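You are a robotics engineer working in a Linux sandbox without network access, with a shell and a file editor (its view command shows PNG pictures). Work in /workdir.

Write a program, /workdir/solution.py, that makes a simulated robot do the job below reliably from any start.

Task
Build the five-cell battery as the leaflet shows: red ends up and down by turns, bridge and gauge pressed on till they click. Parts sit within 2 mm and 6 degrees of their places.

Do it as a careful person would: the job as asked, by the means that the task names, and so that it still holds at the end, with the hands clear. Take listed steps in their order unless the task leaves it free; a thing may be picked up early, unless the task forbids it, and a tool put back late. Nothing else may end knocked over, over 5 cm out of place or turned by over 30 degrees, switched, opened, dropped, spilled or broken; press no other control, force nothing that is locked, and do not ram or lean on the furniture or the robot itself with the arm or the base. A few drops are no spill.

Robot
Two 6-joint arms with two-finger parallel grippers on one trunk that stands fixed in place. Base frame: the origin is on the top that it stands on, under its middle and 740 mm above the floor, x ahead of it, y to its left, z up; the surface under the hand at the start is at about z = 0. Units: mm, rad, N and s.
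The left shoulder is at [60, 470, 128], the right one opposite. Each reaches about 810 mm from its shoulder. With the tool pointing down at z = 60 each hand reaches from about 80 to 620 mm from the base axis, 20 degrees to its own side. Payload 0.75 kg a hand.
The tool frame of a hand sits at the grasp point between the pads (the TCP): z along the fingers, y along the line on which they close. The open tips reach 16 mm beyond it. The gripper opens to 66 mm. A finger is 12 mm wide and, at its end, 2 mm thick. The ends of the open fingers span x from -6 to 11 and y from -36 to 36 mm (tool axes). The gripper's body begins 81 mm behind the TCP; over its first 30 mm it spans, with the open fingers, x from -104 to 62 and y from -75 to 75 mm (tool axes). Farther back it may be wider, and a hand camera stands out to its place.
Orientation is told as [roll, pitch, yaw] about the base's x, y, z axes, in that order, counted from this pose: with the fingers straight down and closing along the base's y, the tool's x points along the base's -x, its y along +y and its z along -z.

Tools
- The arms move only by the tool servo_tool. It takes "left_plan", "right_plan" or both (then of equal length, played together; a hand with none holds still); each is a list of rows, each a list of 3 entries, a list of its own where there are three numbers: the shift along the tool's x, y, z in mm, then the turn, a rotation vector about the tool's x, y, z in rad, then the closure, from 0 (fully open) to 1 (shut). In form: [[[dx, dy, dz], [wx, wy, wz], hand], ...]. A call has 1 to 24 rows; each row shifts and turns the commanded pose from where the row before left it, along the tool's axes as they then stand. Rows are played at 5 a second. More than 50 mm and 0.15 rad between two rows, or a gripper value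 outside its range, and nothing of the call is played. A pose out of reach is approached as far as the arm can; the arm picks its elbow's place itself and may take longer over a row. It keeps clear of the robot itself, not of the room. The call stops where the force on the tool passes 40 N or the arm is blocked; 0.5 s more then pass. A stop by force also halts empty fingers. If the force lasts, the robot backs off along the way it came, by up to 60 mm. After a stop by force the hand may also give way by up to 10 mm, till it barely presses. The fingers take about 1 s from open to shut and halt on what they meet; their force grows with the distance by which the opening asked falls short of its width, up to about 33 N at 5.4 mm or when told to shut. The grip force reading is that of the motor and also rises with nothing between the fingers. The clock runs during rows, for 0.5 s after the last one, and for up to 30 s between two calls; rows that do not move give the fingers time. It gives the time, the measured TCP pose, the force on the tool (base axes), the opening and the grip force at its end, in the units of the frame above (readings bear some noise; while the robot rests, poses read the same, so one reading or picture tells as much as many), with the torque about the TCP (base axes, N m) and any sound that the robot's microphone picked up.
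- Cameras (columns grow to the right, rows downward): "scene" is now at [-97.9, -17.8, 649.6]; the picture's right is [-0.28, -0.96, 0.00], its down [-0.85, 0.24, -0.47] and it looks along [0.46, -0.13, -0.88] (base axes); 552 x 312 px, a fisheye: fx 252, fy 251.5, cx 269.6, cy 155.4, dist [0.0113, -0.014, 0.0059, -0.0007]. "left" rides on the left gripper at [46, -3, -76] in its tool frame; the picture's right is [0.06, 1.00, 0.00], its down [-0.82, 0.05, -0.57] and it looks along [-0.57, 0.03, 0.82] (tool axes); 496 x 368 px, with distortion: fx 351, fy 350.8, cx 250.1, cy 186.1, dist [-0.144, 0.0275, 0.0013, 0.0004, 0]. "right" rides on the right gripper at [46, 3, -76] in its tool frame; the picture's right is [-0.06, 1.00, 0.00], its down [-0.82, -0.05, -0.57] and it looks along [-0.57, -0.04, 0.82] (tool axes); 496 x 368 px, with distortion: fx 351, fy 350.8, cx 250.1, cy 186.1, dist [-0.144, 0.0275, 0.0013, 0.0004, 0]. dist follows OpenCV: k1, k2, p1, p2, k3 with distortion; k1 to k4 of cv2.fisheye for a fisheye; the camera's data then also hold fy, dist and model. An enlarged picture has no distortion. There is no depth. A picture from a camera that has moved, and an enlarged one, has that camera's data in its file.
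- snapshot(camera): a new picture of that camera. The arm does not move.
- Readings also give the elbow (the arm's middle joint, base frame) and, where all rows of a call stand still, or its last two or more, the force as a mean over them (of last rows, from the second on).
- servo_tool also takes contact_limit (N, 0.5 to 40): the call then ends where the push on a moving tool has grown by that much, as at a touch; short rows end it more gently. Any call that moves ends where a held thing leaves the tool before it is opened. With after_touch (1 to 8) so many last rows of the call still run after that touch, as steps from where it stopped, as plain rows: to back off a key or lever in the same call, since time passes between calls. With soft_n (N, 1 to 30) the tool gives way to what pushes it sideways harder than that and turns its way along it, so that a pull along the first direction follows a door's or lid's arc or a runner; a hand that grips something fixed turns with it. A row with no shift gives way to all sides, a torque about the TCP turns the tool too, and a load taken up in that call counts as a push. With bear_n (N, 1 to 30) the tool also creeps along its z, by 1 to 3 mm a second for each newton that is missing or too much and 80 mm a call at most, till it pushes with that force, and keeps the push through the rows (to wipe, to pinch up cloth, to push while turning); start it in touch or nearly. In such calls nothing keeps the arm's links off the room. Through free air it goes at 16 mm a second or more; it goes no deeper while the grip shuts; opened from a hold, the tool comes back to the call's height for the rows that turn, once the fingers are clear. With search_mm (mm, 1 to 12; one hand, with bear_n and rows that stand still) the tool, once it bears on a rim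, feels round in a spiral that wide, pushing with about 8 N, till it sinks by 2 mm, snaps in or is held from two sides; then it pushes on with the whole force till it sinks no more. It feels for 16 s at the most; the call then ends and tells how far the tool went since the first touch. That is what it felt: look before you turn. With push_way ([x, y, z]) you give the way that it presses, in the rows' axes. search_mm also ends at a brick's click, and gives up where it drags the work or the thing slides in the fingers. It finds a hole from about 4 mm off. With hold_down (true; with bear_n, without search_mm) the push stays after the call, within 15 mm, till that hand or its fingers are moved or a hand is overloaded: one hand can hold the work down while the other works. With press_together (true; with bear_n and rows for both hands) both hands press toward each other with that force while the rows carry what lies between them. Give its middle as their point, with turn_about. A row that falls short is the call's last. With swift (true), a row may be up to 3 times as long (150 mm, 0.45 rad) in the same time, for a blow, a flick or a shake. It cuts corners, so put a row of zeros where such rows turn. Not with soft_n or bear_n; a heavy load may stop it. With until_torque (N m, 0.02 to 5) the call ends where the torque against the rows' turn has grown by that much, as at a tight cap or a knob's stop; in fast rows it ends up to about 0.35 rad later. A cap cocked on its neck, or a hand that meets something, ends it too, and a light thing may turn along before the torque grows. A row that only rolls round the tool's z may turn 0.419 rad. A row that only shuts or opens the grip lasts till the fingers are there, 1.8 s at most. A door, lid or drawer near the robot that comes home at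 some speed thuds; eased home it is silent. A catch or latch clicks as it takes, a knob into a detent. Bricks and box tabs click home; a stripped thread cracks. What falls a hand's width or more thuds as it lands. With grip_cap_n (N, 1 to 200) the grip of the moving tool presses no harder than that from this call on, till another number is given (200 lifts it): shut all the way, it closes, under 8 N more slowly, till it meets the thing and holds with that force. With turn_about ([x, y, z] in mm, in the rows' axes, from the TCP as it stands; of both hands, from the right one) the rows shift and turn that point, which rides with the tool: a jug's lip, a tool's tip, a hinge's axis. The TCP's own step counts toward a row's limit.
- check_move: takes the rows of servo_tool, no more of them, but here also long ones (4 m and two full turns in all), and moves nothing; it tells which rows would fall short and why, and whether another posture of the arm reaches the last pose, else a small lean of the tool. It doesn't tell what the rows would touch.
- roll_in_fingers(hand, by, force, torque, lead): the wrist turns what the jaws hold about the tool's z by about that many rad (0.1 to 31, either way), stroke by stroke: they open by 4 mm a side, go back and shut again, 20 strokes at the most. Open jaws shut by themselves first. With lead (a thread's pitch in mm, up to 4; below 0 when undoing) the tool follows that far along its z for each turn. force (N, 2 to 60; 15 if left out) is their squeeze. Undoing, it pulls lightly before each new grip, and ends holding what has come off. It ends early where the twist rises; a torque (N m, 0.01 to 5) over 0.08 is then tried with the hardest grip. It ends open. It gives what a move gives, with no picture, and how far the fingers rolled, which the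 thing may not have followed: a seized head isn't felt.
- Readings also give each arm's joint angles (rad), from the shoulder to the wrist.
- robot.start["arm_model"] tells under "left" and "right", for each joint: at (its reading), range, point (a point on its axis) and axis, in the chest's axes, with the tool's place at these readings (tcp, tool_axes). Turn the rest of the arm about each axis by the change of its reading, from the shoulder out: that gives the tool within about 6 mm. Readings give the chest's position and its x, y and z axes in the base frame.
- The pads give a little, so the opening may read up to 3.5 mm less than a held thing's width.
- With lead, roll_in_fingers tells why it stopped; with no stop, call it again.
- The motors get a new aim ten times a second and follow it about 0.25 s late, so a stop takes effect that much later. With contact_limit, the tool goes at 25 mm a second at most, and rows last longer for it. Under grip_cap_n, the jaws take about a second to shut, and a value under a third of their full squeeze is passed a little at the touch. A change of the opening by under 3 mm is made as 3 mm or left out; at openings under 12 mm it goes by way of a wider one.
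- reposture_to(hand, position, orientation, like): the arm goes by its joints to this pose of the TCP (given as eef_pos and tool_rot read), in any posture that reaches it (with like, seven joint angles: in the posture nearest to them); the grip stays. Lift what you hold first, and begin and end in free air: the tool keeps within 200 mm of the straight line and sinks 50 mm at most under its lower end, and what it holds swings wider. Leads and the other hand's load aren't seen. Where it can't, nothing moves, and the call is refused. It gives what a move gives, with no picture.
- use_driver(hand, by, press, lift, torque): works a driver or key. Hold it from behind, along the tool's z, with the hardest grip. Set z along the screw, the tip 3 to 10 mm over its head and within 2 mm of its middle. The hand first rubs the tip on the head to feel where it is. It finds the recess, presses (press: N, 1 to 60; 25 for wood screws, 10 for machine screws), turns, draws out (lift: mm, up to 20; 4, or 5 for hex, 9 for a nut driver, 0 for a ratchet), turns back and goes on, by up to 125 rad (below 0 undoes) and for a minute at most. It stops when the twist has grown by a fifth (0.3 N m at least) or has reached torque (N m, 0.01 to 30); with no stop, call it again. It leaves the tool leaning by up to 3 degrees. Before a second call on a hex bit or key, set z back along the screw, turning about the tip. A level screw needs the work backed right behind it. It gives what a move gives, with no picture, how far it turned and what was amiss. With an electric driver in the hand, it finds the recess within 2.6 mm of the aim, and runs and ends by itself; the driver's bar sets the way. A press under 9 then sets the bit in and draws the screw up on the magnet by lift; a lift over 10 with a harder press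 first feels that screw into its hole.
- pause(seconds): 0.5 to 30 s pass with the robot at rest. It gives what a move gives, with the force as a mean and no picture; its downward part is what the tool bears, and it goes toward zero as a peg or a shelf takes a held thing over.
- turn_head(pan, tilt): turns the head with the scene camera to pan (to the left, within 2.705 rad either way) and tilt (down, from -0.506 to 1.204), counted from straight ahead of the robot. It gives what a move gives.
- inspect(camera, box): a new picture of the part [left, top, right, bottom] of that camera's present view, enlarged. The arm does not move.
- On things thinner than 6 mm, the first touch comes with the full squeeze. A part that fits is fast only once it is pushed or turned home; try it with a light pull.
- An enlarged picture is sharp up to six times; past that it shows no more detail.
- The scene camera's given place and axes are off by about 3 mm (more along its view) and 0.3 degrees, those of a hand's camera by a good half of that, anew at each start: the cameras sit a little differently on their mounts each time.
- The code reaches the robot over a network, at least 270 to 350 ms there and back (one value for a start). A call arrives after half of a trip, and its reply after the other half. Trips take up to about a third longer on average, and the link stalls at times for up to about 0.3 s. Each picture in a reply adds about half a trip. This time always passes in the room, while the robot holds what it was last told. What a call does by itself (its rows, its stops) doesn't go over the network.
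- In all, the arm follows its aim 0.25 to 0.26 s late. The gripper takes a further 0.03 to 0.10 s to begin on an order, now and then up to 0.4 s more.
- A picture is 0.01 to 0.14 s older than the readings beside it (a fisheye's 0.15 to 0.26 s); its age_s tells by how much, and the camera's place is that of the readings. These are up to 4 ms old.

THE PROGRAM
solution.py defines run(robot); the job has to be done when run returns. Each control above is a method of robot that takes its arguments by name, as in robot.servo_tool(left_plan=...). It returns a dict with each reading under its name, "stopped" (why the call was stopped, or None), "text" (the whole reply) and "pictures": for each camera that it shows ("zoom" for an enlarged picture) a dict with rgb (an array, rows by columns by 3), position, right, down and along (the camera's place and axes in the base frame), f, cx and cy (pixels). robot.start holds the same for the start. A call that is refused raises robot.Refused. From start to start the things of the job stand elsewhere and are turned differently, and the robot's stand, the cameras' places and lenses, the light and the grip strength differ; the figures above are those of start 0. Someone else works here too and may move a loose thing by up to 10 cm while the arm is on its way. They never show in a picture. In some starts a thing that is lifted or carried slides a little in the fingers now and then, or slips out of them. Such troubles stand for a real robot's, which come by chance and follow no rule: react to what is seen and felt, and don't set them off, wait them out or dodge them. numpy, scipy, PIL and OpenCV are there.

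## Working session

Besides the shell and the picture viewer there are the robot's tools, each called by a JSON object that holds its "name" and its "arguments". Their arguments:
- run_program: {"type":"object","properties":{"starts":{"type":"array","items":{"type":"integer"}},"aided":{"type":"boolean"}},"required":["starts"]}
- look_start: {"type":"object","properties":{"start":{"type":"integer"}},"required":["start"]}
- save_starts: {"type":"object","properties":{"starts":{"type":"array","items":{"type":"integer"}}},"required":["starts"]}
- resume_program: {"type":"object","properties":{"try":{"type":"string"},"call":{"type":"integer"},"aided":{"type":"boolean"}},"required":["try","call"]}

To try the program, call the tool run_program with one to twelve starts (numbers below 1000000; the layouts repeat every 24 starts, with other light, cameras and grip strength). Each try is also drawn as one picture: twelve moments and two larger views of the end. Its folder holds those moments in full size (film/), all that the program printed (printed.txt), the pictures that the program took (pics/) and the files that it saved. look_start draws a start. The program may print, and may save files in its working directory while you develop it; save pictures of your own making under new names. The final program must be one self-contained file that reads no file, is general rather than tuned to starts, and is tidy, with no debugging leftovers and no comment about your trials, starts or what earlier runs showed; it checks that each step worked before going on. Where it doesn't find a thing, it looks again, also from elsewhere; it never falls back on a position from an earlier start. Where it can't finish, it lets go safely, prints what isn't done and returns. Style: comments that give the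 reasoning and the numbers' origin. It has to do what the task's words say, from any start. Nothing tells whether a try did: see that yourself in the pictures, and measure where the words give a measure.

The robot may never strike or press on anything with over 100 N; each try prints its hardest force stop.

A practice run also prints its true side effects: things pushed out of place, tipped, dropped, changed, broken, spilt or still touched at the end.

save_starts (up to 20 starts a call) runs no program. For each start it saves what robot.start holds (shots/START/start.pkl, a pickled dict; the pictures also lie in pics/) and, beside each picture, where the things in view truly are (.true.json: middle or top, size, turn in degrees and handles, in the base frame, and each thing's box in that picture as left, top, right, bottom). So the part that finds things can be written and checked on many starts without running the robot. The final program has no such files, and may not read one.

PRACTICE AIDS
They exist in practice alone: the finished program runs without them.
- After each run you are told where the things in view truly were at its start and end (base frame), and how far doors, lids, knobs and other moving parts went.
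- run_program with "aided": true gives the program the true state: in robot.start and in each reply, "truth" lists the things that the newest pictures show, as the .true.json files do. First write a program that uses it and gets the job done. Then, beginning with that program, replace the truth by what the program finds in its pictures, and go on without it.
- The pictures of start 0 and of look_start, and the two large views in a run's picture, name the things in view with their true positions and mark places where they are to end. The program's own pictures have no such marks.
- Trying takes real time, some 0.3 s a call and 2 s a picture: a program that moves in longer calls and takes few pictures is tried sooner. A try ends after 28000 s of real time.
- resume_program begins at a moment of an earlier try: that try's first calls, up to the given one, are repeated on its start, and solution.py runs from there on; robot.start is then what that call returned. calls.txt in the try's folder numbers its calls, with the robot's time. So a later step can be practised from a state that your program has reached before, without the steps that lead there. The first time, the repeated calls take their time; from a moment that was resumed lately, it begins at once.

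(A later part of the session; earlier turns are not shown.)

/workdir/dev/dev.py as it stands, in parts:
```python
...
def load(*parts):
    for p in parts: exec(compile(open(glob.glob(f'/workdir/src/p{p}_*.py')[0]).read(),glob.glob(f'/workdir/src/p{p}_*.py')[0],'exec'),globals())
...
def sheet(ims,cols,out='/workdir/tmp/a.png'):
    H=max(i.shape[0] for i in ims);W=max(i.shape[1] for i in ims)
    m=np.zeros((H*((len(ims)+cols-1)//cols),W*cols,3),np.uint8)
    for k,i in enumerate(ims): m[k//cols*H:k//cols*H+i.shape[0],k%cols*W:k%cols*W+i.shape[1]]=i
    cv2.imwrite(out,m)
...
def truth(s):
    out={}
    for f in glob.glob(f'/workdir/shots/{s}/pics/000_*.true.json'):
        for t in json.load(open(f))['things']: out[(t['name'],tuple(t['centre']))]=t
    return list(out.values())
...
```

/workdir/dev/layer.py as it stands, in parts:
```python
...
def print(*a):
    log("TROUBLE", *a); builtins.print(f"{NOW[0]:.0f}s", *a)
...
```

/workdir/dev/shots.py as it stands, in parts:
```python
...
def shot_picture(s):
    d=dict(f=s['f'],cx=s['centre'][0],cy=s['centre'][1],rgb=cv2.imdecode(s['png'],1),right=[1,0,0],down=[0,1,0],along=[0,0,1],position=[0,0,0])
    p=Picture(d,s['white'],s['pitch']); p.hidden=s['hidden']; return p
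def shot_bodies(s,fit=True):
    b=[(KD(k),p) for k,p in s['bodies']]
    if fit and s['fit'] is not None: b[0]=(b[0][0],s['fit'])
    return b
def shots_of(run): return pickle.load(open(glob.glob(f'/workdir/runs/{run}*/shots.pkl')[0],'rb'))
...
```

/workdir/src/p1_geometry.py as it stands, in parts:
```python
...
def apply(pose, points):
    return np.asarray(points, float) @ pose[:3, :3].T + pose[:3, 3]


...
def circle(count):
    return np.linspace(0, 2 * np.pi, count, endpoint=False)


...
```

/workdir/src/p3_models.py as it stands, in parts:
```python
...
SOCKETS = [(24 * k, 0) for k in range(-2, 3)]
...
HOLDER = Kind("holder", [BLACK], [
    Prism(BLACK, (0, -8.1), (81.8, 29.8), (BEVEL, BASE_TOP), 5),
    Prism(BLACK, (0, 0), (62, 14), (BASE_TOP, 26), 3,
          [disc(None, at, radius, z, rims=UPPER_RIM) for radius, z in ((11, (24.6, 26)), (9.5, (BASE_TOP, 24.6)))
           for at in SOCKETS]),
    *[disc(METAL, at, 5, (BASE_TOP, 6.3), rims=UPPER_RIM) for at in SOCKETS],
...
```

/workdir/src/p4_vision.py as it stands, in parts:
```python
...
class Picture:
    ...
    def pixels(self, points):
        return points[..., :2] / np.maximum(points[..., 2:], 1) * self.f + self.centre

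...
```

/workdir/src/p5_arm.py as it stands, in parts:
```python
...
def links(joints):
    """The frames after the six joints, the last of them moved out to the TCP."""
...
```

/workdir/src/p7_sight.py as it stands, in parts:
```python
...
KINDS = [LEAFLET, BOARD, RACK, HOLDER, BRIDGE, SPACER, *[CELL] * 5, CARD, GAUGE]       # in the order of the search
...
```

View /workdir/runs/020_start11/film.png

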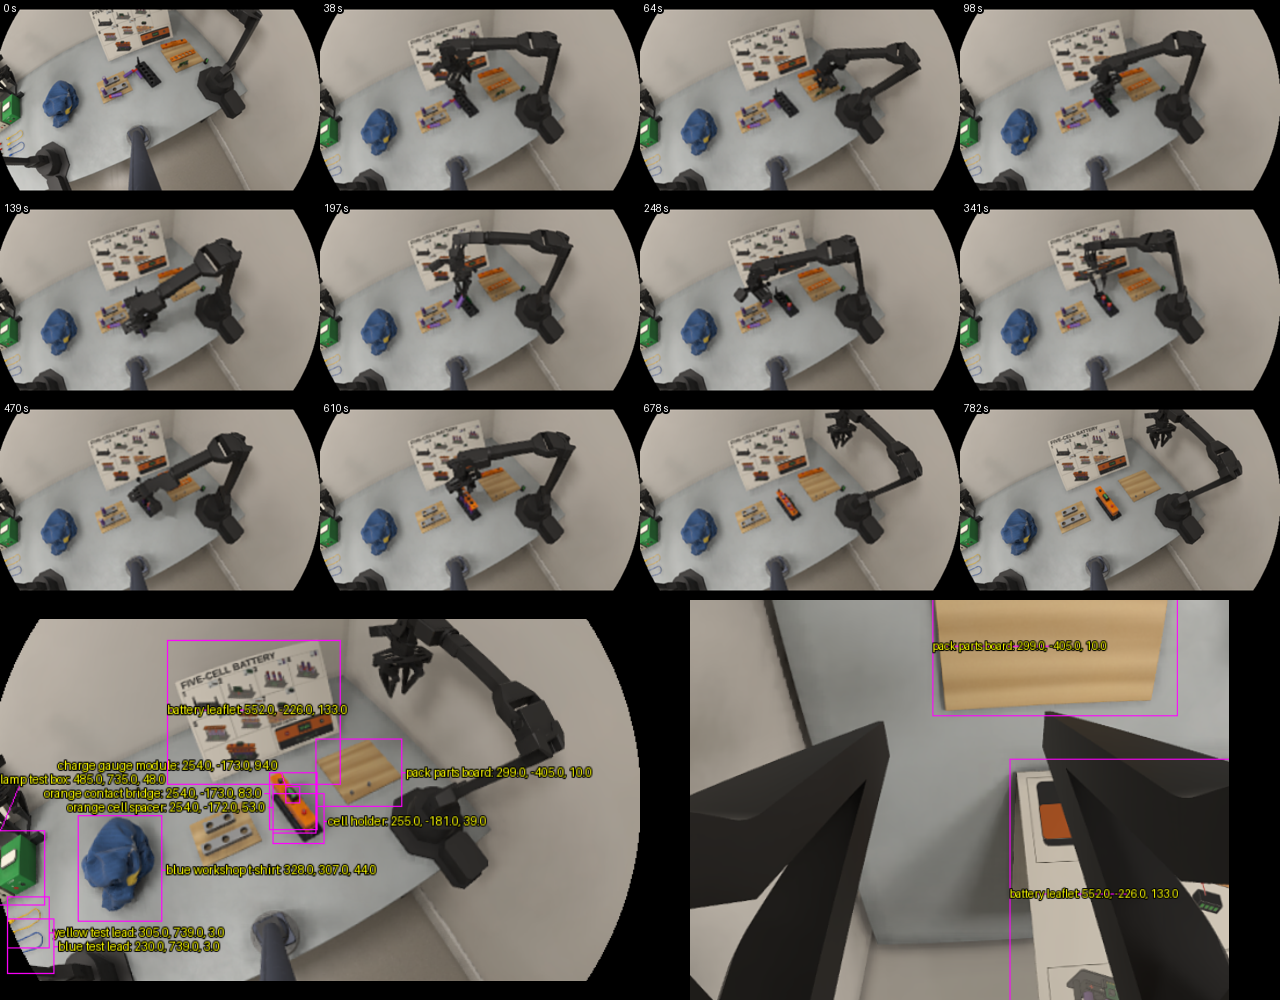

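```bash
cd /workdir; sed -n 312,318p runs/020_start11/calls.txt | cut -c1-400; ls runs/020_start11 | head -40; cat dev/dev.py | head -40; grep -l "leant" runs/*/log.txt; python - <<'E'
import json,glob
for s in range(24):
    fs=sorted(glob.glob(f'shots/{s}/pics/*scene*.true.json'))
    if not fs: print(s,'none'); continue
    d=json.load(open(fs[0]))
    items=d if isinstance(d,list) else d.get('things',d)
    print(s,[(t['name'][:14],t.get('middle')) for t in items if 'shirt' in t['name'] or 'lamp' in t['name'] or 'leaflet' in t['name']])
E
```

```text
312 409.2 s servo_tool
313 411.1 s servo_tool
314 417.4 s servo_tool
315 422.8 s servo_tool
316 423.1 s inspect
317 423.7 s inspect
318 424.2 s inspect
calls.txt
film
film.png
log.txt
pics
printed.txt
shots.pkl
solution.py
state_c163.pkl
state_c267.pkl
state_c27.pkl
state_c314.pkl
state_c327.pkl
state_c359.pkl
state_c389.pkl
state_c423.pkl
state_c461.pkl
state_c477.pkl
state_c508.pkl
state_c544.pkl
state_c61.pkl
import sys,pickle,json,glob,time
def load(*parts):
    for p in parts: exec(compile(open(glob.glob(f'/workdir/src/p{p}_*.py')[0]).read(),glob.glob(f'/workdir/src/p{p}_*.py')[0],'exec'),globals())
load(*[int(f.split("/p")[-1][0]) for f in sorted(glob.glob("/workdir/src/p*.py"))])
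np.set_printoptions(precision=2,suppress=True,linewidth=180)
def sheet(ims,cols,out='/workdir/tmp/a.png'):
    H=max(i.shape[0] for i in ims);W=max(i.shape[1] for i in ims)
    m=np.zeros((H*((len(ims)+cols-1)//cols),W*cols,3),np.uint8)
    for k,i in enumerate(ims): m[k//cols*H:k//cols*H+i.shape[0],k%cols*W:k%cols*W+i.shape[1]]=i
    cv2.imwrite(out,m)
def overlay(pic,bodies,which=None,scale=1,gamma=0.7,text=None,crop=None):
    im=(255*(pic.rgb/255)**gamma).astype(np.uint8)[:,:,::-1].copy()
    hid=cv2.warpAffine(pic.hidden,np.array([[pic.pitch,0,0],[0,pic.pitch,0.]]),im.shape[1::-1],flags=cv2.INTER_NEAREST)>0; im[hid]=im[hid]//4*3+np.array([50,0,0],np.uint8)
    im=cv2.resize(im,None,fx=scale,fy=scale,interpolation=cv2.INTER_CUBIC)
    for i in (range(len(bodies)) if which is None else which):
        E=visible_edges(pic,[bodies[i]]+bodies[:i]+bodies[i+1:])
        if not len(E.points): continue
        off,w=find_edges(pic,E,3)
        for k,uv in enumerate(E.pixels):
            good=w[k]>0.15 and abs(off[k])<1.2
            cv2.circle(im,tuple(np.round(((uv+.5)*scale-.5)*16).astype(int)),12,(0,255,0) if good else (0,0,255),-1,cv2.LINE_AA,4)
    if crop:
        c=(pic.pixels(apply(bodies[0][1],bodies[0][0].middle))*scale).astype(int)
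        im=cv2.getRectSubPix(im,(crop,crop),(float(c[0]),float(c[1])))
    if text: cv2.putText(im,text,(3,14),0,0.45,(0,0,0),3); cv2.putText(im,text,(3,14),0,0.45,(0,255,255),1)
    return im
def truth(s):
    out={}
    for f in glob.glob(f'/workdir/shots/{s}/pics/000_*.true.json'):
        for t in json.load(open(f))['things']: out[(t['name'],tuple(t['centre']))]=t
    return list(out.values())
def tiles(s): return [e['r']['pictures']['zoom'] for e in pickle.load(open(f'/workdir/survey/{s}.pkl','rb'))[2:]]
def bundle(make,par,views,fixed=(),rounds=(5,4,3,3,2,2)):
    keys=[k for k in par if k not in fixed]
    for reach in rounds:
        H=np.eye(len(keys)); b=np.zeros(len(keys)); K=make(**par)
        for v in views:
            pic=v['pic']; F=fit_edges(pic,[(K,v['T'])]+v.get('others',[]),v['T'],v['doubt'],(reach,reach))
            if F is None: continue
            v['T']=F.pose; v['q']=F.quality
runs/020_start11/log.txt
0 [('blue workshop ', None), ('battery leafle', None), ('lamp test box', None)]
1 [('blue workshop ', None), ('lamp test box', None), ('battery leafle', None)]
2 [('blue workshop ', None), ('lamp test box', None)]
3 [('battery leafle', None), ('blue workshop ', None)]
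4 [('blue workshop ', None), ('lamp test box', None), ('battery leafle', None)]
5 [('battery leafle', None), ('blue workshop ', None)]
6 [('blue workshop ', None), ('lamp test box', None), ('battery leafle', None)]
7 [('battery leafle', None), ('blue workshop ', None)]
8 [('blue workshop ', None), ('lamp test box', None)]
9 [('blue workshop ', None), ('lamp test box', None), ('battery leafle', None)]
10 [('blue workshop ', None), ('battery leafle', None), ('lamp test box', None)]
11 [('blue workshop ', None), ('battery leafle', None), ('lamp test box', None)]
12 [('blue workshop ', None), ('battery leafle', None), ('lamp test box', None)]
13 [('battery leafle', None), ('blue workshop ', None)]
14 [('blue workshop ', None), ('lamp test box', None), ('battery leafle', None)]
15 [('blue workshop ', None), ('battery leafle', None), ('lamp test box', None)]
16 [('blue workshop ', None), ('lamp test box', None), ('battery leafle', None)]
17 [('blue workshop ', None), ('lamp test box', None), ('battery leafle', None)]
18 [('blue workshop ', None), ('battery leafle', None), ('lamp test box', None)]
19 [('blue workshop ', None), ('battery leafle', None)]
20 [('battery leafle', None), ('blue workshop ', None)]
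21 [('blue workshop ', None), ('battery leafle', None)]
22 [('blue workshop ', None), ('lamp test box', None), ('battery leafle', None)]
23 [('blue workshop ', None), ('battery leafle', None)]
```

```bash
cd /workdir/dev; python - <<'E'
from dev import *
for s in range(24):
    print(s,[(t['name'][:10],t['centre']) for t in truth(s) if 'shirt' in t['name'] or 'leaflet' in t['name']])
E
cat > st.py <<'E'
from dev import *
import dev,pickle
class Loader(pickle.Unpickler):
    def persistent_load(s,p): return None if p=="robot" else KINDS[p[1]] if p[0]=="kind" else getattr(dev,p[1])
    def find_class(s,m,n):
        return getattr(dev,n) if hasattr(dev,n) and not m.startswith('numpy') else super().find_class(m,n)
def state(path): return Loader(open(path,'rb')).load()[1]
E
python - <<'E'
from st import *
j=state('/workdir/runs/020_start11/state_c314.pkl')
print(j.arm.joints,j.tool.offsets)
w,u,f,r,_,t=links(j.tool.joints)
print(apply(u,(0,0,300)),apply(u,(0,0,250)),f[:3,3])
E
```

```text
0 [('blue works', [328.0, 307.0, 44.0]), ('battery le', [542.0, -226.0, 133.0])]
1 [('blue works', [328.0, 308.0, 44.0]), ('battery le', [549.0, -256.0, 133.0])]
2 [('blue works', [328.0, 308.0, 44.0])]
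3 [('battery le', [512.0, -137.0, 133.0]), ('blue works', [328.0, 307.0, 44.0])]
4 [('blue works', [328.0, 308.0, 44.0]), ('battery le', [546.0, -118.0, 133.0])]
5 [('battery le', [546.0, -289.0, 133.0]), ('blue works', [328.0, 308.0, 44.0])]
6 [('blue works', [328.0, 308.0, 44.0]), ('battery le', [553.0, -245.0, 133.0])]
7 [('battery le', [544.0, -115.0, 133.0]), ('blue works', [328.0, 307.0, 44.0])]
8 [('blue works', [328.0, 258.0, 44.0])]
9 [('blue works', [328.0, 307.0, 44.0]), ('battery le', [545.0, -284.0, 133.0])]
10 [('blue works', [328.0, 308.0, 44.0]), ('battery le', [502.0, -153.0, 133.0])]
11 [('blue works', [328.0, 307.0, 44.0]), ('battery le', [552.0, -226.0, 133.0])]
12 [('blue works', [328.0, 307.0, 44.0]), ('battery le', [553.0, -211.0, 133.0])]
13 [('battery le', [546.0, -163.0, 133.0]), ('blue works', [328.0, 307.0, 44.0])]
14 [('blue works', [328.0, 307.0, 44.0]), ('battery le', [546.0, -91.0, 133.0])]
15 [('blue works', [328.0, 307.0, 44.0]), ('battery le', [543.0, -265.0, 133.0])]
16 [('blue works', [328.0, 308.0, 44.0]), ('battery le', [538.0, -225.0, 133.0])]
17 [('blue works', [328.0, 308.0, 44.0]), ('battery le', [542.0, -198.0, 133.0])]
18 [('blue works', [328.0, 308.0, 44.0]), ('battery le', [530.0, -284.0, 133.0])]
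19 [('blue works', [328.0, 307.0, 44.0]), ('battery le', [540.0, -215.0, 133.0])]
20 [('battery le', [516.0, -204.0, 133.0]), ('blue works', [328.0, 308.0, 44.0])]
21 [('blue works', [328.0, 308.0, 44.0]), ('battery le', [544.0, -208.0, 133.0])]
22 [('blue works', [328.0, 308.0, 44.0]), ('battery le', [535.0, -272.0, 133.0])]
23 [('blue works', [328.0, 307.0, 44.0]), ('battery le', [544.0, -219.0, 133.0])]
[ 1.51 -0.54  2.47 -1.01  0.86  0.24] [-0.   -0.    0.    0.01  0.01 -0.05]
[  50.87 -625.12  384.62] [  52.39 -599.27  341.85] [  53.88 -573.88  415.7 ]
```

```bash
cd /workdir; grep -n "DO insert" runs/020_start11/log.txt | cut -c1-120; awk '$1+0>=370 && $1+0<=490' runs/020_start13/log.txt | grep -v "STATE" | cut -c1-150
```

```text
38:71s c37 DO insert the card @[ 276. -194.   25.] up[-0. -0.  1.]
107:190s c140 DO insert a cell, red end up, in socket 1 @[ 225. -174.   39.] up[ 0. -0.  1.]
175:308s c245 DO insert a cell, red end up, in socket 3 @[ 272. -169.   39.] up[-0. -0.  1.]
244:411s c313 DO insert a cell, red end up, in socket 5 @[ 319. -162.   39.] up[-0. -0.  1.]
268:423s c327 DO insert a cell, red end up, in socket 5 @[ 319. -162.   39.] up[-0. -0.  1.]
365:495s c368 DO insert a cell, red end down, in socket 2 @[ 249. -172.   39.] up[ 0.  0. -1.]
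443:553s c400 DO insert a cell, red end down, in socket 4 @[ 274. -169.   39.] up[ 0.  0. -1.]
521:605s c431 DO insert the spacer @[ 250. -171.   52.] up[-0. -0.  1.]
642:698s c487 DO insert the bridge @[ 250. -172.   79.] up[-0. -0.  1.]
704:747s c525 DO insert the gauge @[ 250. -172.   94.] up[-0. -0.  1.]
370s c228     follow n5 at [146. -75.  66.] err [ 0.2  0.7 -1.4] dq [ -3   5  -2   6  -2 -11] F [0.5, 0.1, -3.2] w 24.90
370s c229   #116 hand cell True m0.97 q0.95 n1 moved [ 1.2 -1.2 -1.2] [-0.3 -0.3  0. ] sig [2.9 1.3 3. ]
370s c229 DO pick cell@[142. -89.   9.] up[-0.87 -0.5  -0.  ] cost 8.1 skew 0 w18 at [ 1. -2. 17.] dir [ 0.16 -0.58 -0.8 ]
376s c230     follow n13 at [  73. -110.   40.] err [ 2.4 -0.8 -1.5] dq [-6  5 -2  7  2 -9] F [1.1, -2.7, 1.7] w 29.80
376s c231   #117 hand cell True m0.97 q0.95 n1 moved [ 0.1 -0.   1.1] [-0.4 -0.3  0. ] sig [3.3 1.9 2.9]
378s c232     follow n4 at [ 90. -99.  26.] err [ 1.5 -0.6  1. ] dq [ -3  -5   8 -13  -2  10] F [0.2, -1.0, 2.2] w 29.80
378s c233   #118 hand cell True m0.94 q0.89 n1 moved [0.1 0.3 0. ] [-0. -0.  0.] sig [0.5 0.7 2.1]
380s c234     follow n2 at [  88. -101.   24.] err [-0.5 -2.  -1. ] dq [ 3  0  3  7  1 -1] F [0.9, -2.3, 0.5] w 29.80
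381s c235     follow n2 at [ 88. -98.  26.] err [-0.2  0.9  0.9] dq [ 0 -1 -2 -1  0  0] F [1.0, -1.0, 0.0] w 29.80
384s c236     follow n5 at [102. -92.  14.] err [ 1.1 -0.3 -0.2] dq [-2  1  1 -4  2  4] F [0.9, -4.1, 1.5] w 29.80
387s c238     follow n4 at [101. -90.  51.] err [-1.3 -0.1  0. ] dq [  0  -4  -2  12  -6 -14] F [0.0, 0.3, -3.6] w 16.90
387s c238 DO insert a cell, red end up, in socket 5 @[ 328. -196.   38.] up[-0.  0.  1.]
396s c240     follow n28 at [ 317. -173.  119.] err [-2.2  3.5  2.8] dq [ 6 -5 -7 13  0 -8] F [-1.4, -2.8, -1.0] w 16.90
396s c241   #119 head holder True m0.96 q0.93 n1 moved [ 2.8 -0.9 -4.9] [-0.  0.  0.] sig [0.4 0.2 0.6]
396s c241   #120 head cell None m0.00 q0.00 n0 moved [0. 0. 0.] [0. 0. 0.] sig [2.6 3.5 3.6]
396s c242   #121 hand holder True m0.94 q0.89 n1 moved [-0.5 -1.1  0.1] [-0.1  0.2 -0. ] sig [2.3 2.8 2.2]
396s c242   #122 hand cell True m0.97 q0.96 n1 moved [-0.   0.3 -0. ] [0.3 0.  0. ] sig [1.2 2.8 2.8]
399s c243     follow n4 at [ 318. -177.   94.] err [-0.5 -0.1  0. ] dq [ 2 -4  6 -8 -6  5] F [-0.5, 0.2, 1.1] w 16.90
399s c244   #123 head holder True m0.89 q0.79 n1 moved [ 0.5 -0.3 -1. ] [-0. -0.  0.] sig [0.6 0.5 0.6]
399s c244   #124 head cell None m0.00 q0.00 n0 moved [0. 0. 0.] [0. 0. 0.] sig [0.8 1.  2.5]
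399s c245   #125 hand holder True m0.91 q0.83 n1 moved [0.1 0.2 0.1] [ 0.   0.1 -0. ] sig [0.6 0.5 1.2]
399s c245   #126 hand cell True m0.97 q0.95 n1 moved [0.  0.  0.3] [0.1 0.  0. ] sig [0.5 0.8 2.1]
402s c246     follow n2 at [ 318. -177.   90.] err [-0.2 -0.2  0.6] dq [ 1 -2  2 -2  0  3] F [0.0, 0.6, 1.3] w 16.90
402s c246 NOTE aim [-0.2   0.03 22.79]
403s c247     follow n2 at [ 318. -177.   88.] err [0.4 0.4 0.4] dq [-1 -1  0 -2 -3 -1] F [-0.6, 0.8, 1.4] w 16.90
405s c248     follow n2 at [ 318. -177.   86.] err [0.3 0.1 1.4] dq [ 1 -4  3 -8 -1  6] F [-2.8, -1.0, 5.3] w 16.90
406s c249     follow n2 at [ 319. -177.   85.] err [ 0.8 -0.   3.4] dq [-2 -9  0 -1  0 -7] F [-4.7, -3.5, 9.2] w 16.90
406s c249 NOTE height 18.07 [ 0.56 -0.93 18.07]
406s c250   #127 head holder True m0.88 q0.76 n1 moved [ 0.2 -0.1 -0.5] [-0.  0. -0.] sig [1.1 1.  0.6]
406s c250   #128 head cell None m0.00 q0.00 n0 moved [0. 0. 0.] [0. 0. 0.] sig [0.7 1.4 2.3]
406s c251   #129 hand holder True m0.93 q0.87 n1 moved [ 0.1  0.2 -0.1] [-0.   0.2 -0. ] sig [0.7 0.6 0.9]
406s c251   #130 hand cell True m0.97 q0.95 n1 moved [-0.1  0.4  0.5] [0.8 0.2 0. ] sig [0.6 1.3 2. ]
406s c251 NOTE height after look 18.41 [ 0.99 -0.75 18.41]
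406s c251 NOTE on the rim [ 0.96 -0.68 19.21]
409s c252     follow n2 at [ 319. -176.   94.] err [0.2 0.9 0.5] dq [-1  1 -4  6  0 -8] F [0.5, 0.5, -2.7] w 16.90
409s c253   #131 head holder True m0.90 q0.80 n1 moved [ 0.5 -0.2 -0.9] [-0.  0. -0.] sig [0.7 0.6 0.6]
409s c253   #132 head cell None m0.00 q0.00 n0 moved [0. 0. 0.] [0. 0. 0.] sig [0.6 0.9 1. ]
409s c254   #133 hand holder True m0.94 q0.87 n1 moved [-0.1 -0.   0.3] [0.  0.1 0. ] sig [0.5 0.4 0.7]
409s c254   #134 hand cell True m0.97 q0.96 n1 moved [-0.   0.  -0.5] [ 0.3  0.1 -0. ] sig [0.4 0.7 1. ]
412s c255     follow n2 at [ 319. -177.   88.] err [ 0.8  0.  -0.2] dq [-1  2 -1 -3  0  0] F [0.2, 0.2, 1.6] w 16.90
413s c256     follow n2 at [ 317. -177.   88.] err [-1.5  0.  -0.1] dq [ 1 -3  2  8 -2 -5] F [0.8, 1.1, -2.6] w 16.90
415s c257     follow n2 at [ 318. -177.   89.] err [ 0.  -0.2  0.2] dq [ 0 -1  0  1  1 -2] F [-1.9, -3.3, 0.4] w 16.90
415s c257 NOTE aim [-0.2  -0.08 22.4 ]
416s c258     follow n2 at [ 318. -177.   86.] err [ 0.2 -0.3  0. ] dq [-1 -1  2 -2 -3 -3] F [0.3, 1.7, 1.4] w 16.90
418s c259     follow n2 at [ 318. -177.   85.] err [ 0.4 -0.2  1.8] dq [-1 -4 -1  2  3 -9] F [-3.4, -1.1, 4.3] w 16.90
419s c260     follow n2 at [ 319. -177.   85.] err [ 0.8 -0.1  4.1] dq [ 0 -9 -1 -3  4 -9] F [-3.4, -2.7, 7.7] w 16.90
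419s c260 NOTE height 18.73 [ 0.26 -1.1  18.73]
419s c261   #135 head holder True m0.95 q0.91 n1 moved [ 2.2 -0.3 -2.1] [-0.  0.  0.] sig [1.1 1.  0.6]
419s c261   #136 head cell None m0.00 q0.00 n0 moved [0. 0. 0.] [0. 0. 0.] sig [0.7 1.4 1.4]
419s c262   #137 hand holder True m0.96 q0.93 n1 moved [-0.9  0.3 -0.3] [-0.   0.1  0. ] sig [0.5 0.5 0.7]
419s c262   #138 hand cell True m0.97 q0.96 n1 moved [-0.   0.4 -0.3] [1.  0.1 0. ] sig [0.5 1.3 1.3]
419s c262 NOTE height after look 18.88 [ 0.52 -0.64 18.88]
419s c262 NOTE on the rim [ 0.5  -0.61 19.21]
422s c263     follow n2 at [ 318. -176.   92.] err [-0.1  0.4 -0.6] dq [ 0  0  2 -4 -5  0] F [1.0, -0.2, -3.5] w 16.90
422s c264   #139 head holder True m0.94 q0.88 n1 moved [ 1.9 -0.5 -2.7] [-0.  0.  0.] sig [0.7 0.6 0.6]
422s c264   #140 head cell None m0.00 q0.00 n0 moved [0. 0. 0.] [0. 0. 0.] sig [0.5 0.9 1. ]
422s c265   #141 hand holder True m0.93 q0.86 n1 moved [-0.  -0.1  0.5] [-0.   0.1 -0. ] sig [0.4 0.4 0.6]
422s c265   #142 hand cell True m0.98 q0.96 n1 moved [ 0.  -0.1 -0.9] [ 0.3  0.1 -0. ] sig [0.4 0.7 0.9]
424s c266     follow n2 at [ 319. -177.   88.] err [ 0.3 -0.1  0.3] dq [-1 -2  2 -3 -4 -4] F [-0.6, 0.5, 0.9] w 16.90
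424s c266 NOTE aim [ 0.02 -0.44 22.48]
426s c267     follow n2 at [ 318. -177.   86.] err [ 0.2 -0.2  0.9] dq [ 0 -2  0 -1  1  1] F [1.2, -0.4, 0.9] w 16.90
427s c268     follow n2 at [ 318. -176.   85.] err [0.  0.  2.4] dq [ 1 -6 -1  1  3 -2] F [-3.2, -1.7, 4.8] w 16.90
429s c269     follow n3 at [ 318. -176.   85.] err [0.4 0.1 4.5] dq [ 1 -9 -3  0  7 -5] F [-4.5, -0.6, 9.0] w 16.90
429s c269 NOTE height 19.08 [ 0.48 -0.55 19.09]
429s c270   #143 head holder True m0.98 q0.96 n1 moved [-0.3  0.1  0.2] [-0. -0.  0.] sig [1.1 1.  0.6]
429s c270   #144 head cell None m0.00 q0.00 n0 moved [0. 0. 0.] [0. 0. 0.] sig [0.6 1.3 1.4]
429s c271   #145 hand holder True m0.96 q0.92 n1 moved [-0.3 -0.   0.1] [-0.   0.1 -0. ] sig [0.7 0.4 0.6]
429s c271   #146 hand cell True m0.97 q0.96 n1 moved [-0.1  0.3 -0.6] [1.1 0.2 0. ] sig [0.5 1.3 1.3]
429s c271 NOTE height after look 18.92 [ 0.76 -0.62 18.92]
429s c271 NOTE on the rim [ 0.75 -0.58 19.22]
432s c272     follow n2 at [ 318. -175.   92.] err [0.2 1.4 0.2] dq [-1  1 -3  2 -4 -8] F [-0.3, -0.3, -3.2] w 16.90
432s c273   #147 head holder True m0.94 q0.89 n1 moved [ 2.3 -0.4 -3. ] [-0.1  0.1  0. ] sig [0.7 0.5 0.6]
432s c273   #148 head cell None m0.00 q0.00 n0 moved [0. 0. 0.] [0. 0. 0.] sig [0.5 0.8 1. ]
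432s c274   #149 hand holder True m0.92 q0.86 n1 moved [0.  0.2 0.6] [0.  0.1 0.1] sig [0.4 0.4 0.5]
432s c274   #150 hand cell True m0.98 q0.96 n1 moved [ 0.  -0.1 -1. ] [ 0.3  0.1 -0. ] sig [0.4 0.7 0.9]
434s c275     follow n2 at [ 318. -175.   87.] err [-0.4  0.4 -0.3] dq [ 2  2 -1  0  3 -2] F [0.4, 0.9, 0.9] w 16.90
434s c275 NOTE aim [ 0.95  0.72 21.9 ]
436s c276     follow n2 at [ 319. -175.   85.] err [ 0.6 -0.1  0.5] dq [-1 -1  1 -4 -1  2] F [-3.3, -0.3, 5.3] w 16.90
437s c277     follow n2 at [ 319. -175.   85.] err [ 0.7 -0.2  2.9] dq [ 0 -5 -2 -1  6 -1] F [-3.5, -2.1, 7.6] w 16.90
437s c277 NOTE height 20.04 [ 1.18 -0.65 20.05]
437s c278   #151 head holder True m0.98 q0.97 n1 moved [-0.8  0.1  1. ] [-0. -0.  0.] sig [1.1 1.  0.6]
437s c278   #152 head cell None m0.00 q0.00 n0 moved [0. 0. 0.] [0. 0. 0.] sig [0.6 1.3 1.4]
437s c279   #153 hand holder True m0.96 q0.92 n1 moved [0.  0.2 0.5] [0. 0. 0.] sig [0.7 0.5 0.6]
437s c279   #154 hand cell True m0.97 q0.96 n1 moved [ 0.1 -0.1 -0.8] [0.3 0.  0. ] sig [0.5 1.3 1.3]
437s c279 NOTE height after look 20.21 [ 1.77 -1.07 20.21]
437s c279 NOTE on the rim [ 1.81 -1.17 19.5 ]
440s c280     follow n2 at [ 318. -175.   93.] err [ 0.3  0.4 -0.2] dq [-1  3 -4  4  2 -2] F [0.9, -0.3, -2.1] w 16.90
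440s c281   #155 head holder True m0.94 q0.89 n1 moved [ 1.9 -0.4 -2.6] [-0.1  0.  -0. ] sig [0.7 0.5 0.6]
440s c281   #156 head cell None m0.00 q0.00 n0 moved [0. 0. 0.] [0. 0. 0.] sig [0.5 0.9 1. ]
440s c282   #157 hand holder True m0.92 q0.84 n1 moved [ 0.3 -0.2  0.4] [-0.1 -0.  -0. ] sig [0.4 0.4 0.5]
440s c282   #158 hand cell True m0.97 q0.96 n1 moved [-0.   0.  -0.2] [ 0.1  0.1 -0. ] sig [0.4 0.7 0.9]
442s c283     follow n2 at [ 319. -177.   89.] err [ 0.6 -0.2  0.3] dq [-1  0  0 -1  0 -2] F [0.3, 0.1, 0.7] w 16.90
444s c284     follow n2 at [ 319. -177.   89.] err [ 0.6 -0.   0.3] dq [ 0  1 -1 -3  2  9] F [0.0, 0.1, -0.7] w 16.90
446s c285     follow n2 at [ 318. -177.   88.] err [ 0.1  0.1 -0.1] dq [-1  0 -1  2  0  2] F [1.0, 1.6, -1.6] w 16.90
446s c285 NOTE aim [-0.75 -0.24 22.11]
447s c286     follow n2 at [ 318. -177.   85.] err [ 0.  -0.  -0.9] dq [-1  4 -4  8  3 -3] F [-0.7, 0.0, 0.9] w 16.90
448s c287     follow n2 at [ 318. -176.   84.] err [-0.   0.5  0.5] dq [ 0  1 -5  8  5  0] F [-0.8, 0.5, 2.9] w 16.90
450s c288     follow n2 at [ 318. -176.   83.] err [0.6 0.6 2.8] dq [ 2 -3 -5  0  8  1] F [-4.7, -0.5, 10.4] w 16.90
450s c288 NOTE height 17.51 [-0.06 -0.77 17.51]
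450s c289   #159 head holder True m0.97 q0.95 n1 moved [-1.1  0.2  1.4] [-0. -0.  0.] sig [1.1 1.  0.6]
450s c289   #160 head cell None m0.00 q0.00 n0 moved [0. 0. 0.] [0. 0. 0.] sig [0.7 1.4 1.4]
450s c290   #161 hand holder True m0.93 q0.87 n1 moved [0.1 0.1 0.1] [-0.   0.1  0. ] sig [0.7 0.5 0.6]
450s c290   #162 hand cell True m0.96 q0.93 n1 moved [-0.2  0.5  0.1] [ 1.1  0.5 -0. ] sig [0.5 1.3 1.3]
450s c290 NOTE height after look 17.69 [ 0.5  -0.58 17.7 ]
450s c290 NOTE on the rim [ 0.43 -0.41 18.95]
452s c291     follow n2 at [ 319. -176.   90.] err [ 0.7 -0.6 -1.1] dq [-2  3  0 -1  0 -7] F [0.5, 0.2, -3.4] w 16.90
452s c292   #163 head holder True m0.98 q0.97 n1 moved [-0.3 -0.4  0.3] [-0.1 -0.1 -0.3] sig [0.7 0.6 0.6]
452s c292   #164 head cell None m0.00 q0.00 n0 moved [0. 0. 0.] [0. 0. 0.] sig [0.5 0.9 1. ]
452s c293   #165 hand holder True m0.95 q0.91 n1 moved [ 0.5 -0.4  0.7] [ 0.   0.  -0.3] sig [0.5 0.4 0.5]
452s c293   #166 hand cell True m0.97 q0.95 n1 moved [ 0.  -0.1 -1. ] [ 0.3  0.2 -0. ] sig [0.4 0.7 0.9]
455s c294     follow n2 at [ 319. -176.   87.] err [-0.4  0.6  0.6] dq [  0  -2  -1   5  -3 -10] F [-0.2, 0.2, 1.8] w 16.90
457s c295     follow n2 at [ 320. -176.   88.] err [0.6 0.2 1. ] dq [ 0 -1  1 -7  0 14] F [0.5, -0.2, 0.9] w 16.90
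458s c296     follow n2 at [ 319. -177.   87.] err [-0.  -0.3 -0.2] dq [ 0  0  0  1  0 -2] F [-0.9, -1.3, -0.7] w 16.90
458s c296 NOTE aim [-0.14 -0.99 21.98]
460s c297     follow n2 at [ 319. -177.   85.] err [ 0.1 -0.3  0.5] dq [-1 -1 -2  6  3 -5] F [-2.8, -0.6, 6.5] w 16.90
461s c298     follow n2 at [ 320. -177.   84.] err [ 0.6 -0.3  2.9] dq [-1 -7 -1 -1  4 -4] F [-4.2, -1.0, 8.9] w 16.90
461s c298 NOTE height 20.05 [ 0.27 -1.79 20.05]
461s c299   #167 head holder True m0.98 q0.97 n1 moved [-0.3  0.1  0.3] [-0.  -0.  -0.1] sig [1.1 1.  0.6]
461s c299   #168 head cell None m0.00 q0.00 n0 moved [0. 0. 0.] [0. 0. 0.] sig [0.6 1.3 1.4]
461s c300   #169 hand holder True m0.95 q0.91 n1 moved [ 0.  -0.1  0.4] [-0.1  0.  -0.1] sig [0.7 0.5 0.5]
461s c300   #170 hand cell True m0.97 q0.95 n1 moved [ 0.   0.2 -0.8] [0.9 0.2 0. ] sig [0.5 1.3 1.3]
461s c300 NOTE height after look 20.06 [ 1.04 -1.68 20.06]
461s c300 NOTE on the rim [ 1.08 -1.77 19.47]
464s c301     follow n2 at [ 319. -178.   91.] err [ 1.5 -1.1 -0.6] dq [-5  4 -4  5  3 -3] F [-0.7, 1.0, -2.6] w 16.90
464s c302   #171 head holder True m0.98 q0.96 n1 moved [ 0.2  0.  -0.3] [0. 0. 0.] sig [0.7 0.5 0.6]
464s c302   #172 head cell None m0.00 q0.00 n0 moved [0. 0. 0.] [0. 0. 0.] sig [0.5 0.9 1. ]
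464s c303   #173 hand holder True m0.95 q0.90 n1 moved [0.4 0.1 0.6] [-0. -0.  0.] sig [0.5 0.4 0.5]
464s c303   #174 hand cell True m0.96 q0.94 n1 moved [ 0.   0.  -0.4] [0.3 0.1 0. ] sig [0.4 0.7 0.9]
466s c304     follow n2 at [ 318. -177.   86.] err [ 0.5 -0.8 -1.1] dq [ 0  5 -2 -1  5  2] F [-0.2, 0.4, 1.0] w 16.90
468s c305     follow n2 at [ 316. -176.   86.] err [-0.8 -0.1 -1.1] dq [ 0  1  0  6 -1 -6] F [0.5, 3.3, -2.3] w 16.90
469s c306     follow n2 at [ 316. -176.   87.] err [-0.5 -0.1 -0.7] dq [ 0  0  0  4 -1 -3] F [-0.2, 0.8, -0.3] w 16.90
471s c307     follow n2 at [ 317. -176.   87.] err [ 0.2  0.3 -0.1] dq [-1  0  0 -2 -3  5] F [0.1, 1.2, -2.0] w 16.90
471s c307 NOTE aim [ 0.36  0.86 22.1 ]
472s c308     follow n2 at [ 316. -177.   85.] err [-0.6 -0.7 -0.1] dq [-2 -5  6  1 -8  1] F [0.2, 0.5, 1.3] w 16.90
473s c309     follow n2 at [ 317. -177.   81.] err [ 0.3 -0.4 -0.6] dq [-2  0  1  1 -2 -2] F [0.3, -2.6, -0.8] w 16.90
475s c310     follow n2 at [ 317. -176.   79.] err [ 0.2 -0.2  0. ] dq [-1  0  1 -1  0  7] F [-0.2, -0.3, 1.6] w 16.90
476s c311     follow n2 at [ 316. -177.   76.] err [-0.2 -0.8 -0.5] dq [ 0 -1  5 -5 -2 11] F [0.7, 0.6, 0.7] w 16.90
478s c312     follow n2 at [ 316. -177.   75.] err [-0.3 -0.7  0.6] dq [ 0 -3  2  1  2  0] F [-0.9, -3.8, 0.4] w 16.90
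479s c313     follow n2 at [ 316. -176.   72.] err [ 0.2 -0.2  0.2] dq [ 0  1 -2  1  4  6] F [-0.5, -1.0, 1.8] w 16.90
481s c314     follow n2 at [ 316. -176.   69.] err [ 0.1 -0.3 -0.5] dq [-1  0  1  1 -2  5] F [-1.0, 1.0, 2.2] w 16.90
482s c315     follow n2 at [ 316. -177.   66.] err [-0.2 -0.8 -0.1] dq [-1 -2  2  2  0  2] F [0.9, 0.6, 1.1] w 16.90
484s c316     follow n2 at [ 316. -177.   64.] err [-0.1 -0.6  0.2] dq [ 1 -1  0  1  3  1] F [-0.6, -1.0, 2.5] w 16.90
485s c317     follow n2 at [ 316. -177.   64.] err [ 0.4 -0.4  2.5] dq [ 0 -7  3 -6  1  4] F [-5.4, -1.5, 9.5] w 16.90
485s c317 NOTE height -0.32 [-0.11  0.2  -0.32]
485s c317 DO release
486s c318     follow n2 at [ 317. -176.   64.] err [0.7 0.1 0.3] dq [-1  0  1 -5 -2  5] F [-1.7, 0.6, 0.8] w 16.90
490s c320     follow n5 at [ 287. -174.   97.] err [-0.8 -0.3 -0.7] dq [2 1 1 1 2 3] F [0.5, 0.2, -3.6] w 24.90
490s c320 DO verify a cell, red end up, in socket 5 cell@[ 330. -196.   38.] up[-0.01 -0.01  1.  ]
490s c321   #175 head holder True m0.95 q0.92 n1 moved [ 0.8  0.  -1.2] [0. 0. 0.] sig [1.1 1.  0.6]
490s c321   #176 head card None m0.00 q0.00 n0 moved [0. 0. 0.] [0. 0. 0.] sig [0.9 0.5 0.7]
490s c321   #177 head cell None m0.00 q0.00 n0 moved [0. 0. 0.] [0. 0. 0.] sig [0.9 0.3 0.7]
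490s c321   #178 head cell None m0.00 q0.00 n0 moved [0. 0. 0.] [0. 0. 0.] sig [0.8 0.6 0.7]
490s c321   #179 head cell None m0.00 q0.00 n0 moved [0. 0. 0.] [0. 0. 0.] sig [1.7 1.7 1.6]
490s c322   #180 hand holder True m0.97 q0.93 n1 moved [ 0.7  0.3 -0. ] [-0.1 -0.   0. ] sig [0.8 0.7 0.6]
490s c322   #181 hand card None m0.00 q0.00 n0 moved [0. 0. 0.] [0. 0. 0.] sig [0.4 0.2 0.6]
490s c322   #182 hand cell True m0.96 q0.93 n1 moved [ 1.1 -0.1  3.5] [-0.1 -0.8 -0. ] sig [0.4 0.3 0.6]
490s c322   #183 hand cell True m0.90 q0.93 n1 moved [-0.2  0.2  0.7] [-0.2 -0.1 -0. ] sig [0.3 0.3 0.5]
490s c322   #184 hand cell True m0.97 q0.94 n1 moved [-1.3  0.   1.6] [-0.5  1.3 -0. ] sig [1.5 1.5 1.6]
490s c322 NOTE seat error [-0.52  0.1   0.08 -0.01  0.02 -0.  ]
490s c322 offsets deg [-1.15 -0.27  0.08  2.72  3.28  5.43] mount [-0.42 -0.36  0.77]
490s c322 DO carry_out a cell, red end down, in socket 2
490s c322 DO pick cell@[312.  28.  38.] up[-0.   -0.01 -1.  ] cost 3.6 skew 0 w18 at [  0.   0. -16.] dir [0. 0. 1.]
```

```bash
cd /workdir/dev; cat shots.py; python shots.py 020_start13 123-130
```

```text
from dev import *
OLD=[LEAFLET,BOARD,RACK,HOLDER,BRIDGE,SPACER,CARD,GAUGE,CELL]
def KD(k): return OLD[k] if isinstance(k,int) else [x for x in KINDS if x.name==k][0]
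def shot_picture(s):
    d=dict(f=s['f'],cx=s['centre'][0],cy=s['centre'][1],rgb=cv2.imdecode(s['png'],1),right=[1,0,0],down=[0,1,0],along=[0,0,1],position=[0,0,0])
    p=Picture(d,s['white'],s['pitch']); p.hidden=s['hidden']; return p
def shot_bodies(s,fit=True):
    b=[(KD(k),p) for k,p in s['bodies']]
    if fit and s['fit'] is not None: b[0]=(b[0][0],s['fit'])
    return b
def shots_of(run): return pickle.load(open(glob.glob(f'/workdir/runs/{run}*/shots.pkl')[0],'rb'))
if __name__=='__main__':
    S=shots_of(sys.argv[1]); ims=[]; idx=[]
    for a in sys.argv[2:]:
        if '-' in a: lo,hi=a.split('-'); idx+=range(int(lo),min(int(hi)+1,len(S)))
        else: idx.append(int(a))
    for i in idx:
        s=S[i]; b=shot_bodies(s); im=overlay(shot_picture(s),b,[0],text=f"{i} {s['phase']} {b[0][0].name} {s['v']} m{s['m']:.2f}")
        if im.shape[0]>400: im=cv2.resize(im,(400,400),interpolation=cv2.INTER_AREA)
        ims.append(im)
    sheet(ims,3)
```

View /workdir/tmp/a.png

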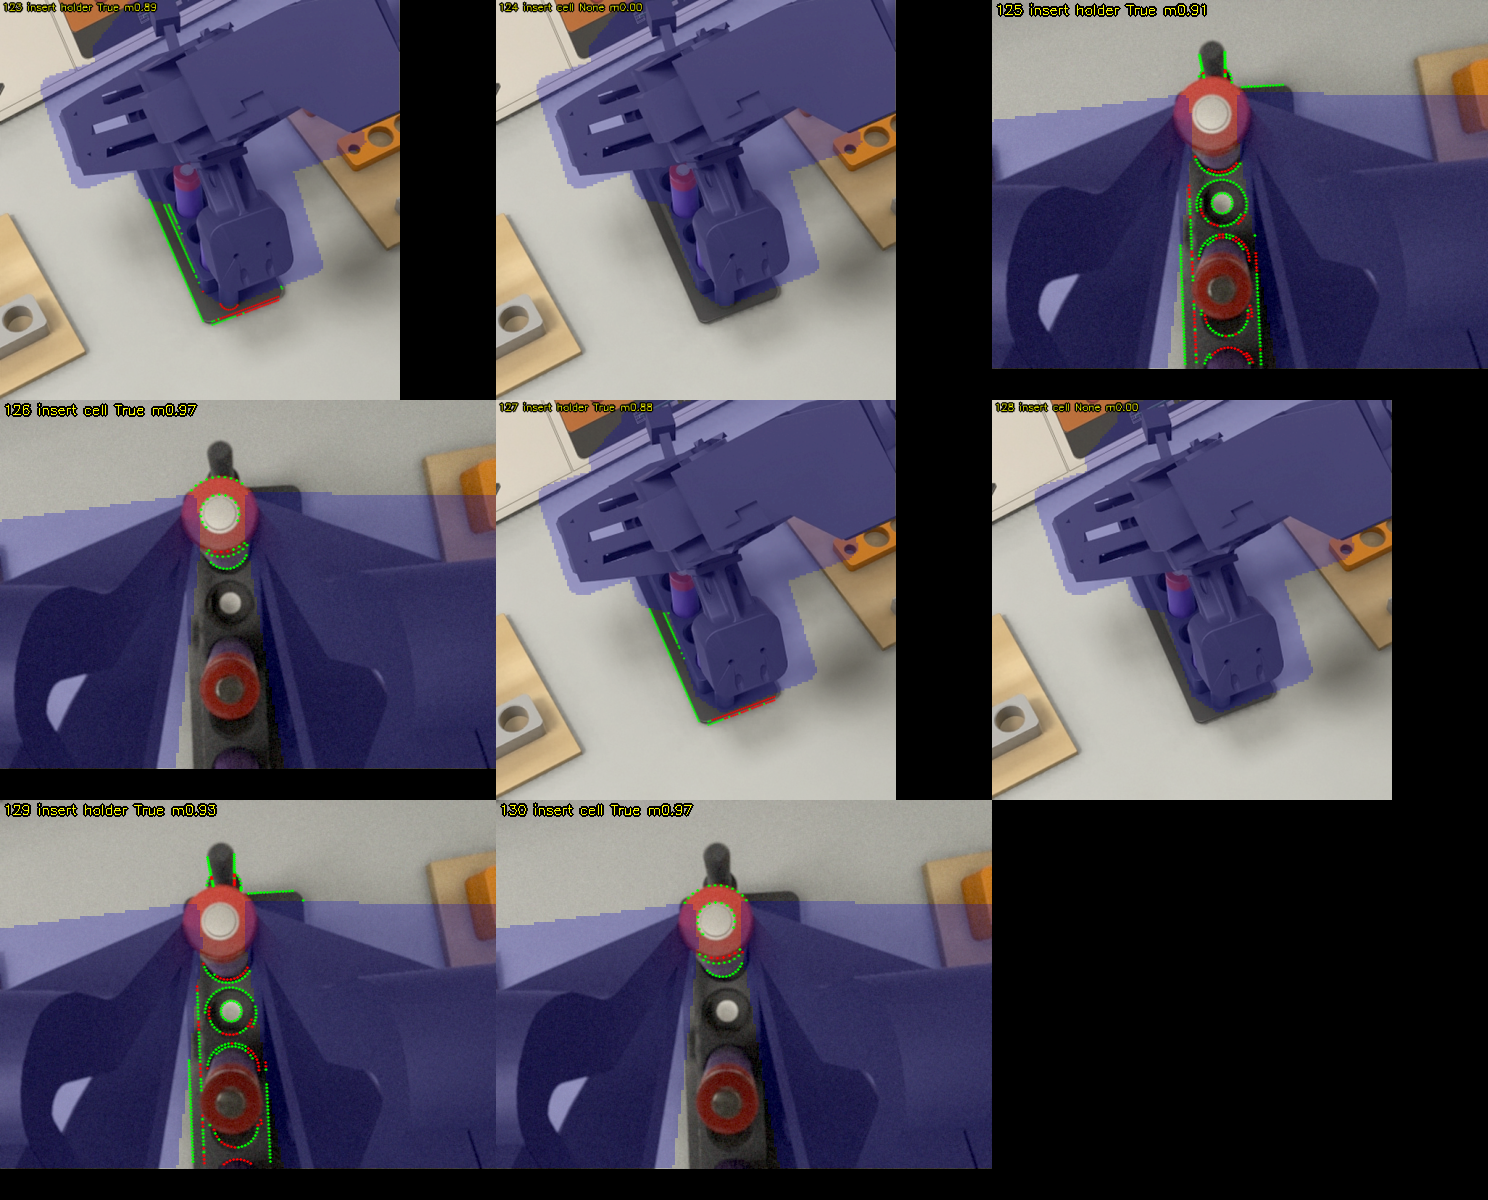

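```bash
cd /workdir/dev; cat > zz.py <<'E'
from shots import *
S=shots_of(sys.argv[1]); ims=[]
for a in sys.argv[2:]:
    s=S[int(a)]; b=shot_bodies(s); pic=shot_picture(s); k=5
    c=pic.pixels(apply(b[0][1],(0,0,-31.9)))
    im=(255*(pic.rgb/255)**0.5).astype(np.uint8)[:,:,::-1].copy()
    M=np.array([[k,0,200-k*c[0]],[0,k,150-k*c[1]]]); raw=cv2.warpAffine(im,M,(400,400),flags=cv2.INTER_CUBIC); ov=raw.copy()
    def ring(T,r,z,at,col):
        P=apply(T,[(at[0]+r*np.cos(t),at[1]+r*np.sin(t),z) for t in circle(40)]); uv=pic.pixels(P)@M[:,:2].T+M[:,2]
        for p in uv: cv2.circle(ov,tuple(np.round(p).astype(int)),1,col,-1)
    ring(b[0][1],9.1,-31.9,(0,0),(0,255,0))
    H=[p for kk,p in b if kk is HOLDER][0]
    for at in SOCKETS: ring(H,11,26,at,(0,255,255)); ring(H,9.5,24.6,at,(255,255,0))
    ims+= [raw,ov]
sheet(ims,4)
E
python zz.py 020_start13 126 130 146 154 162 174
```

```text
(no output)
```

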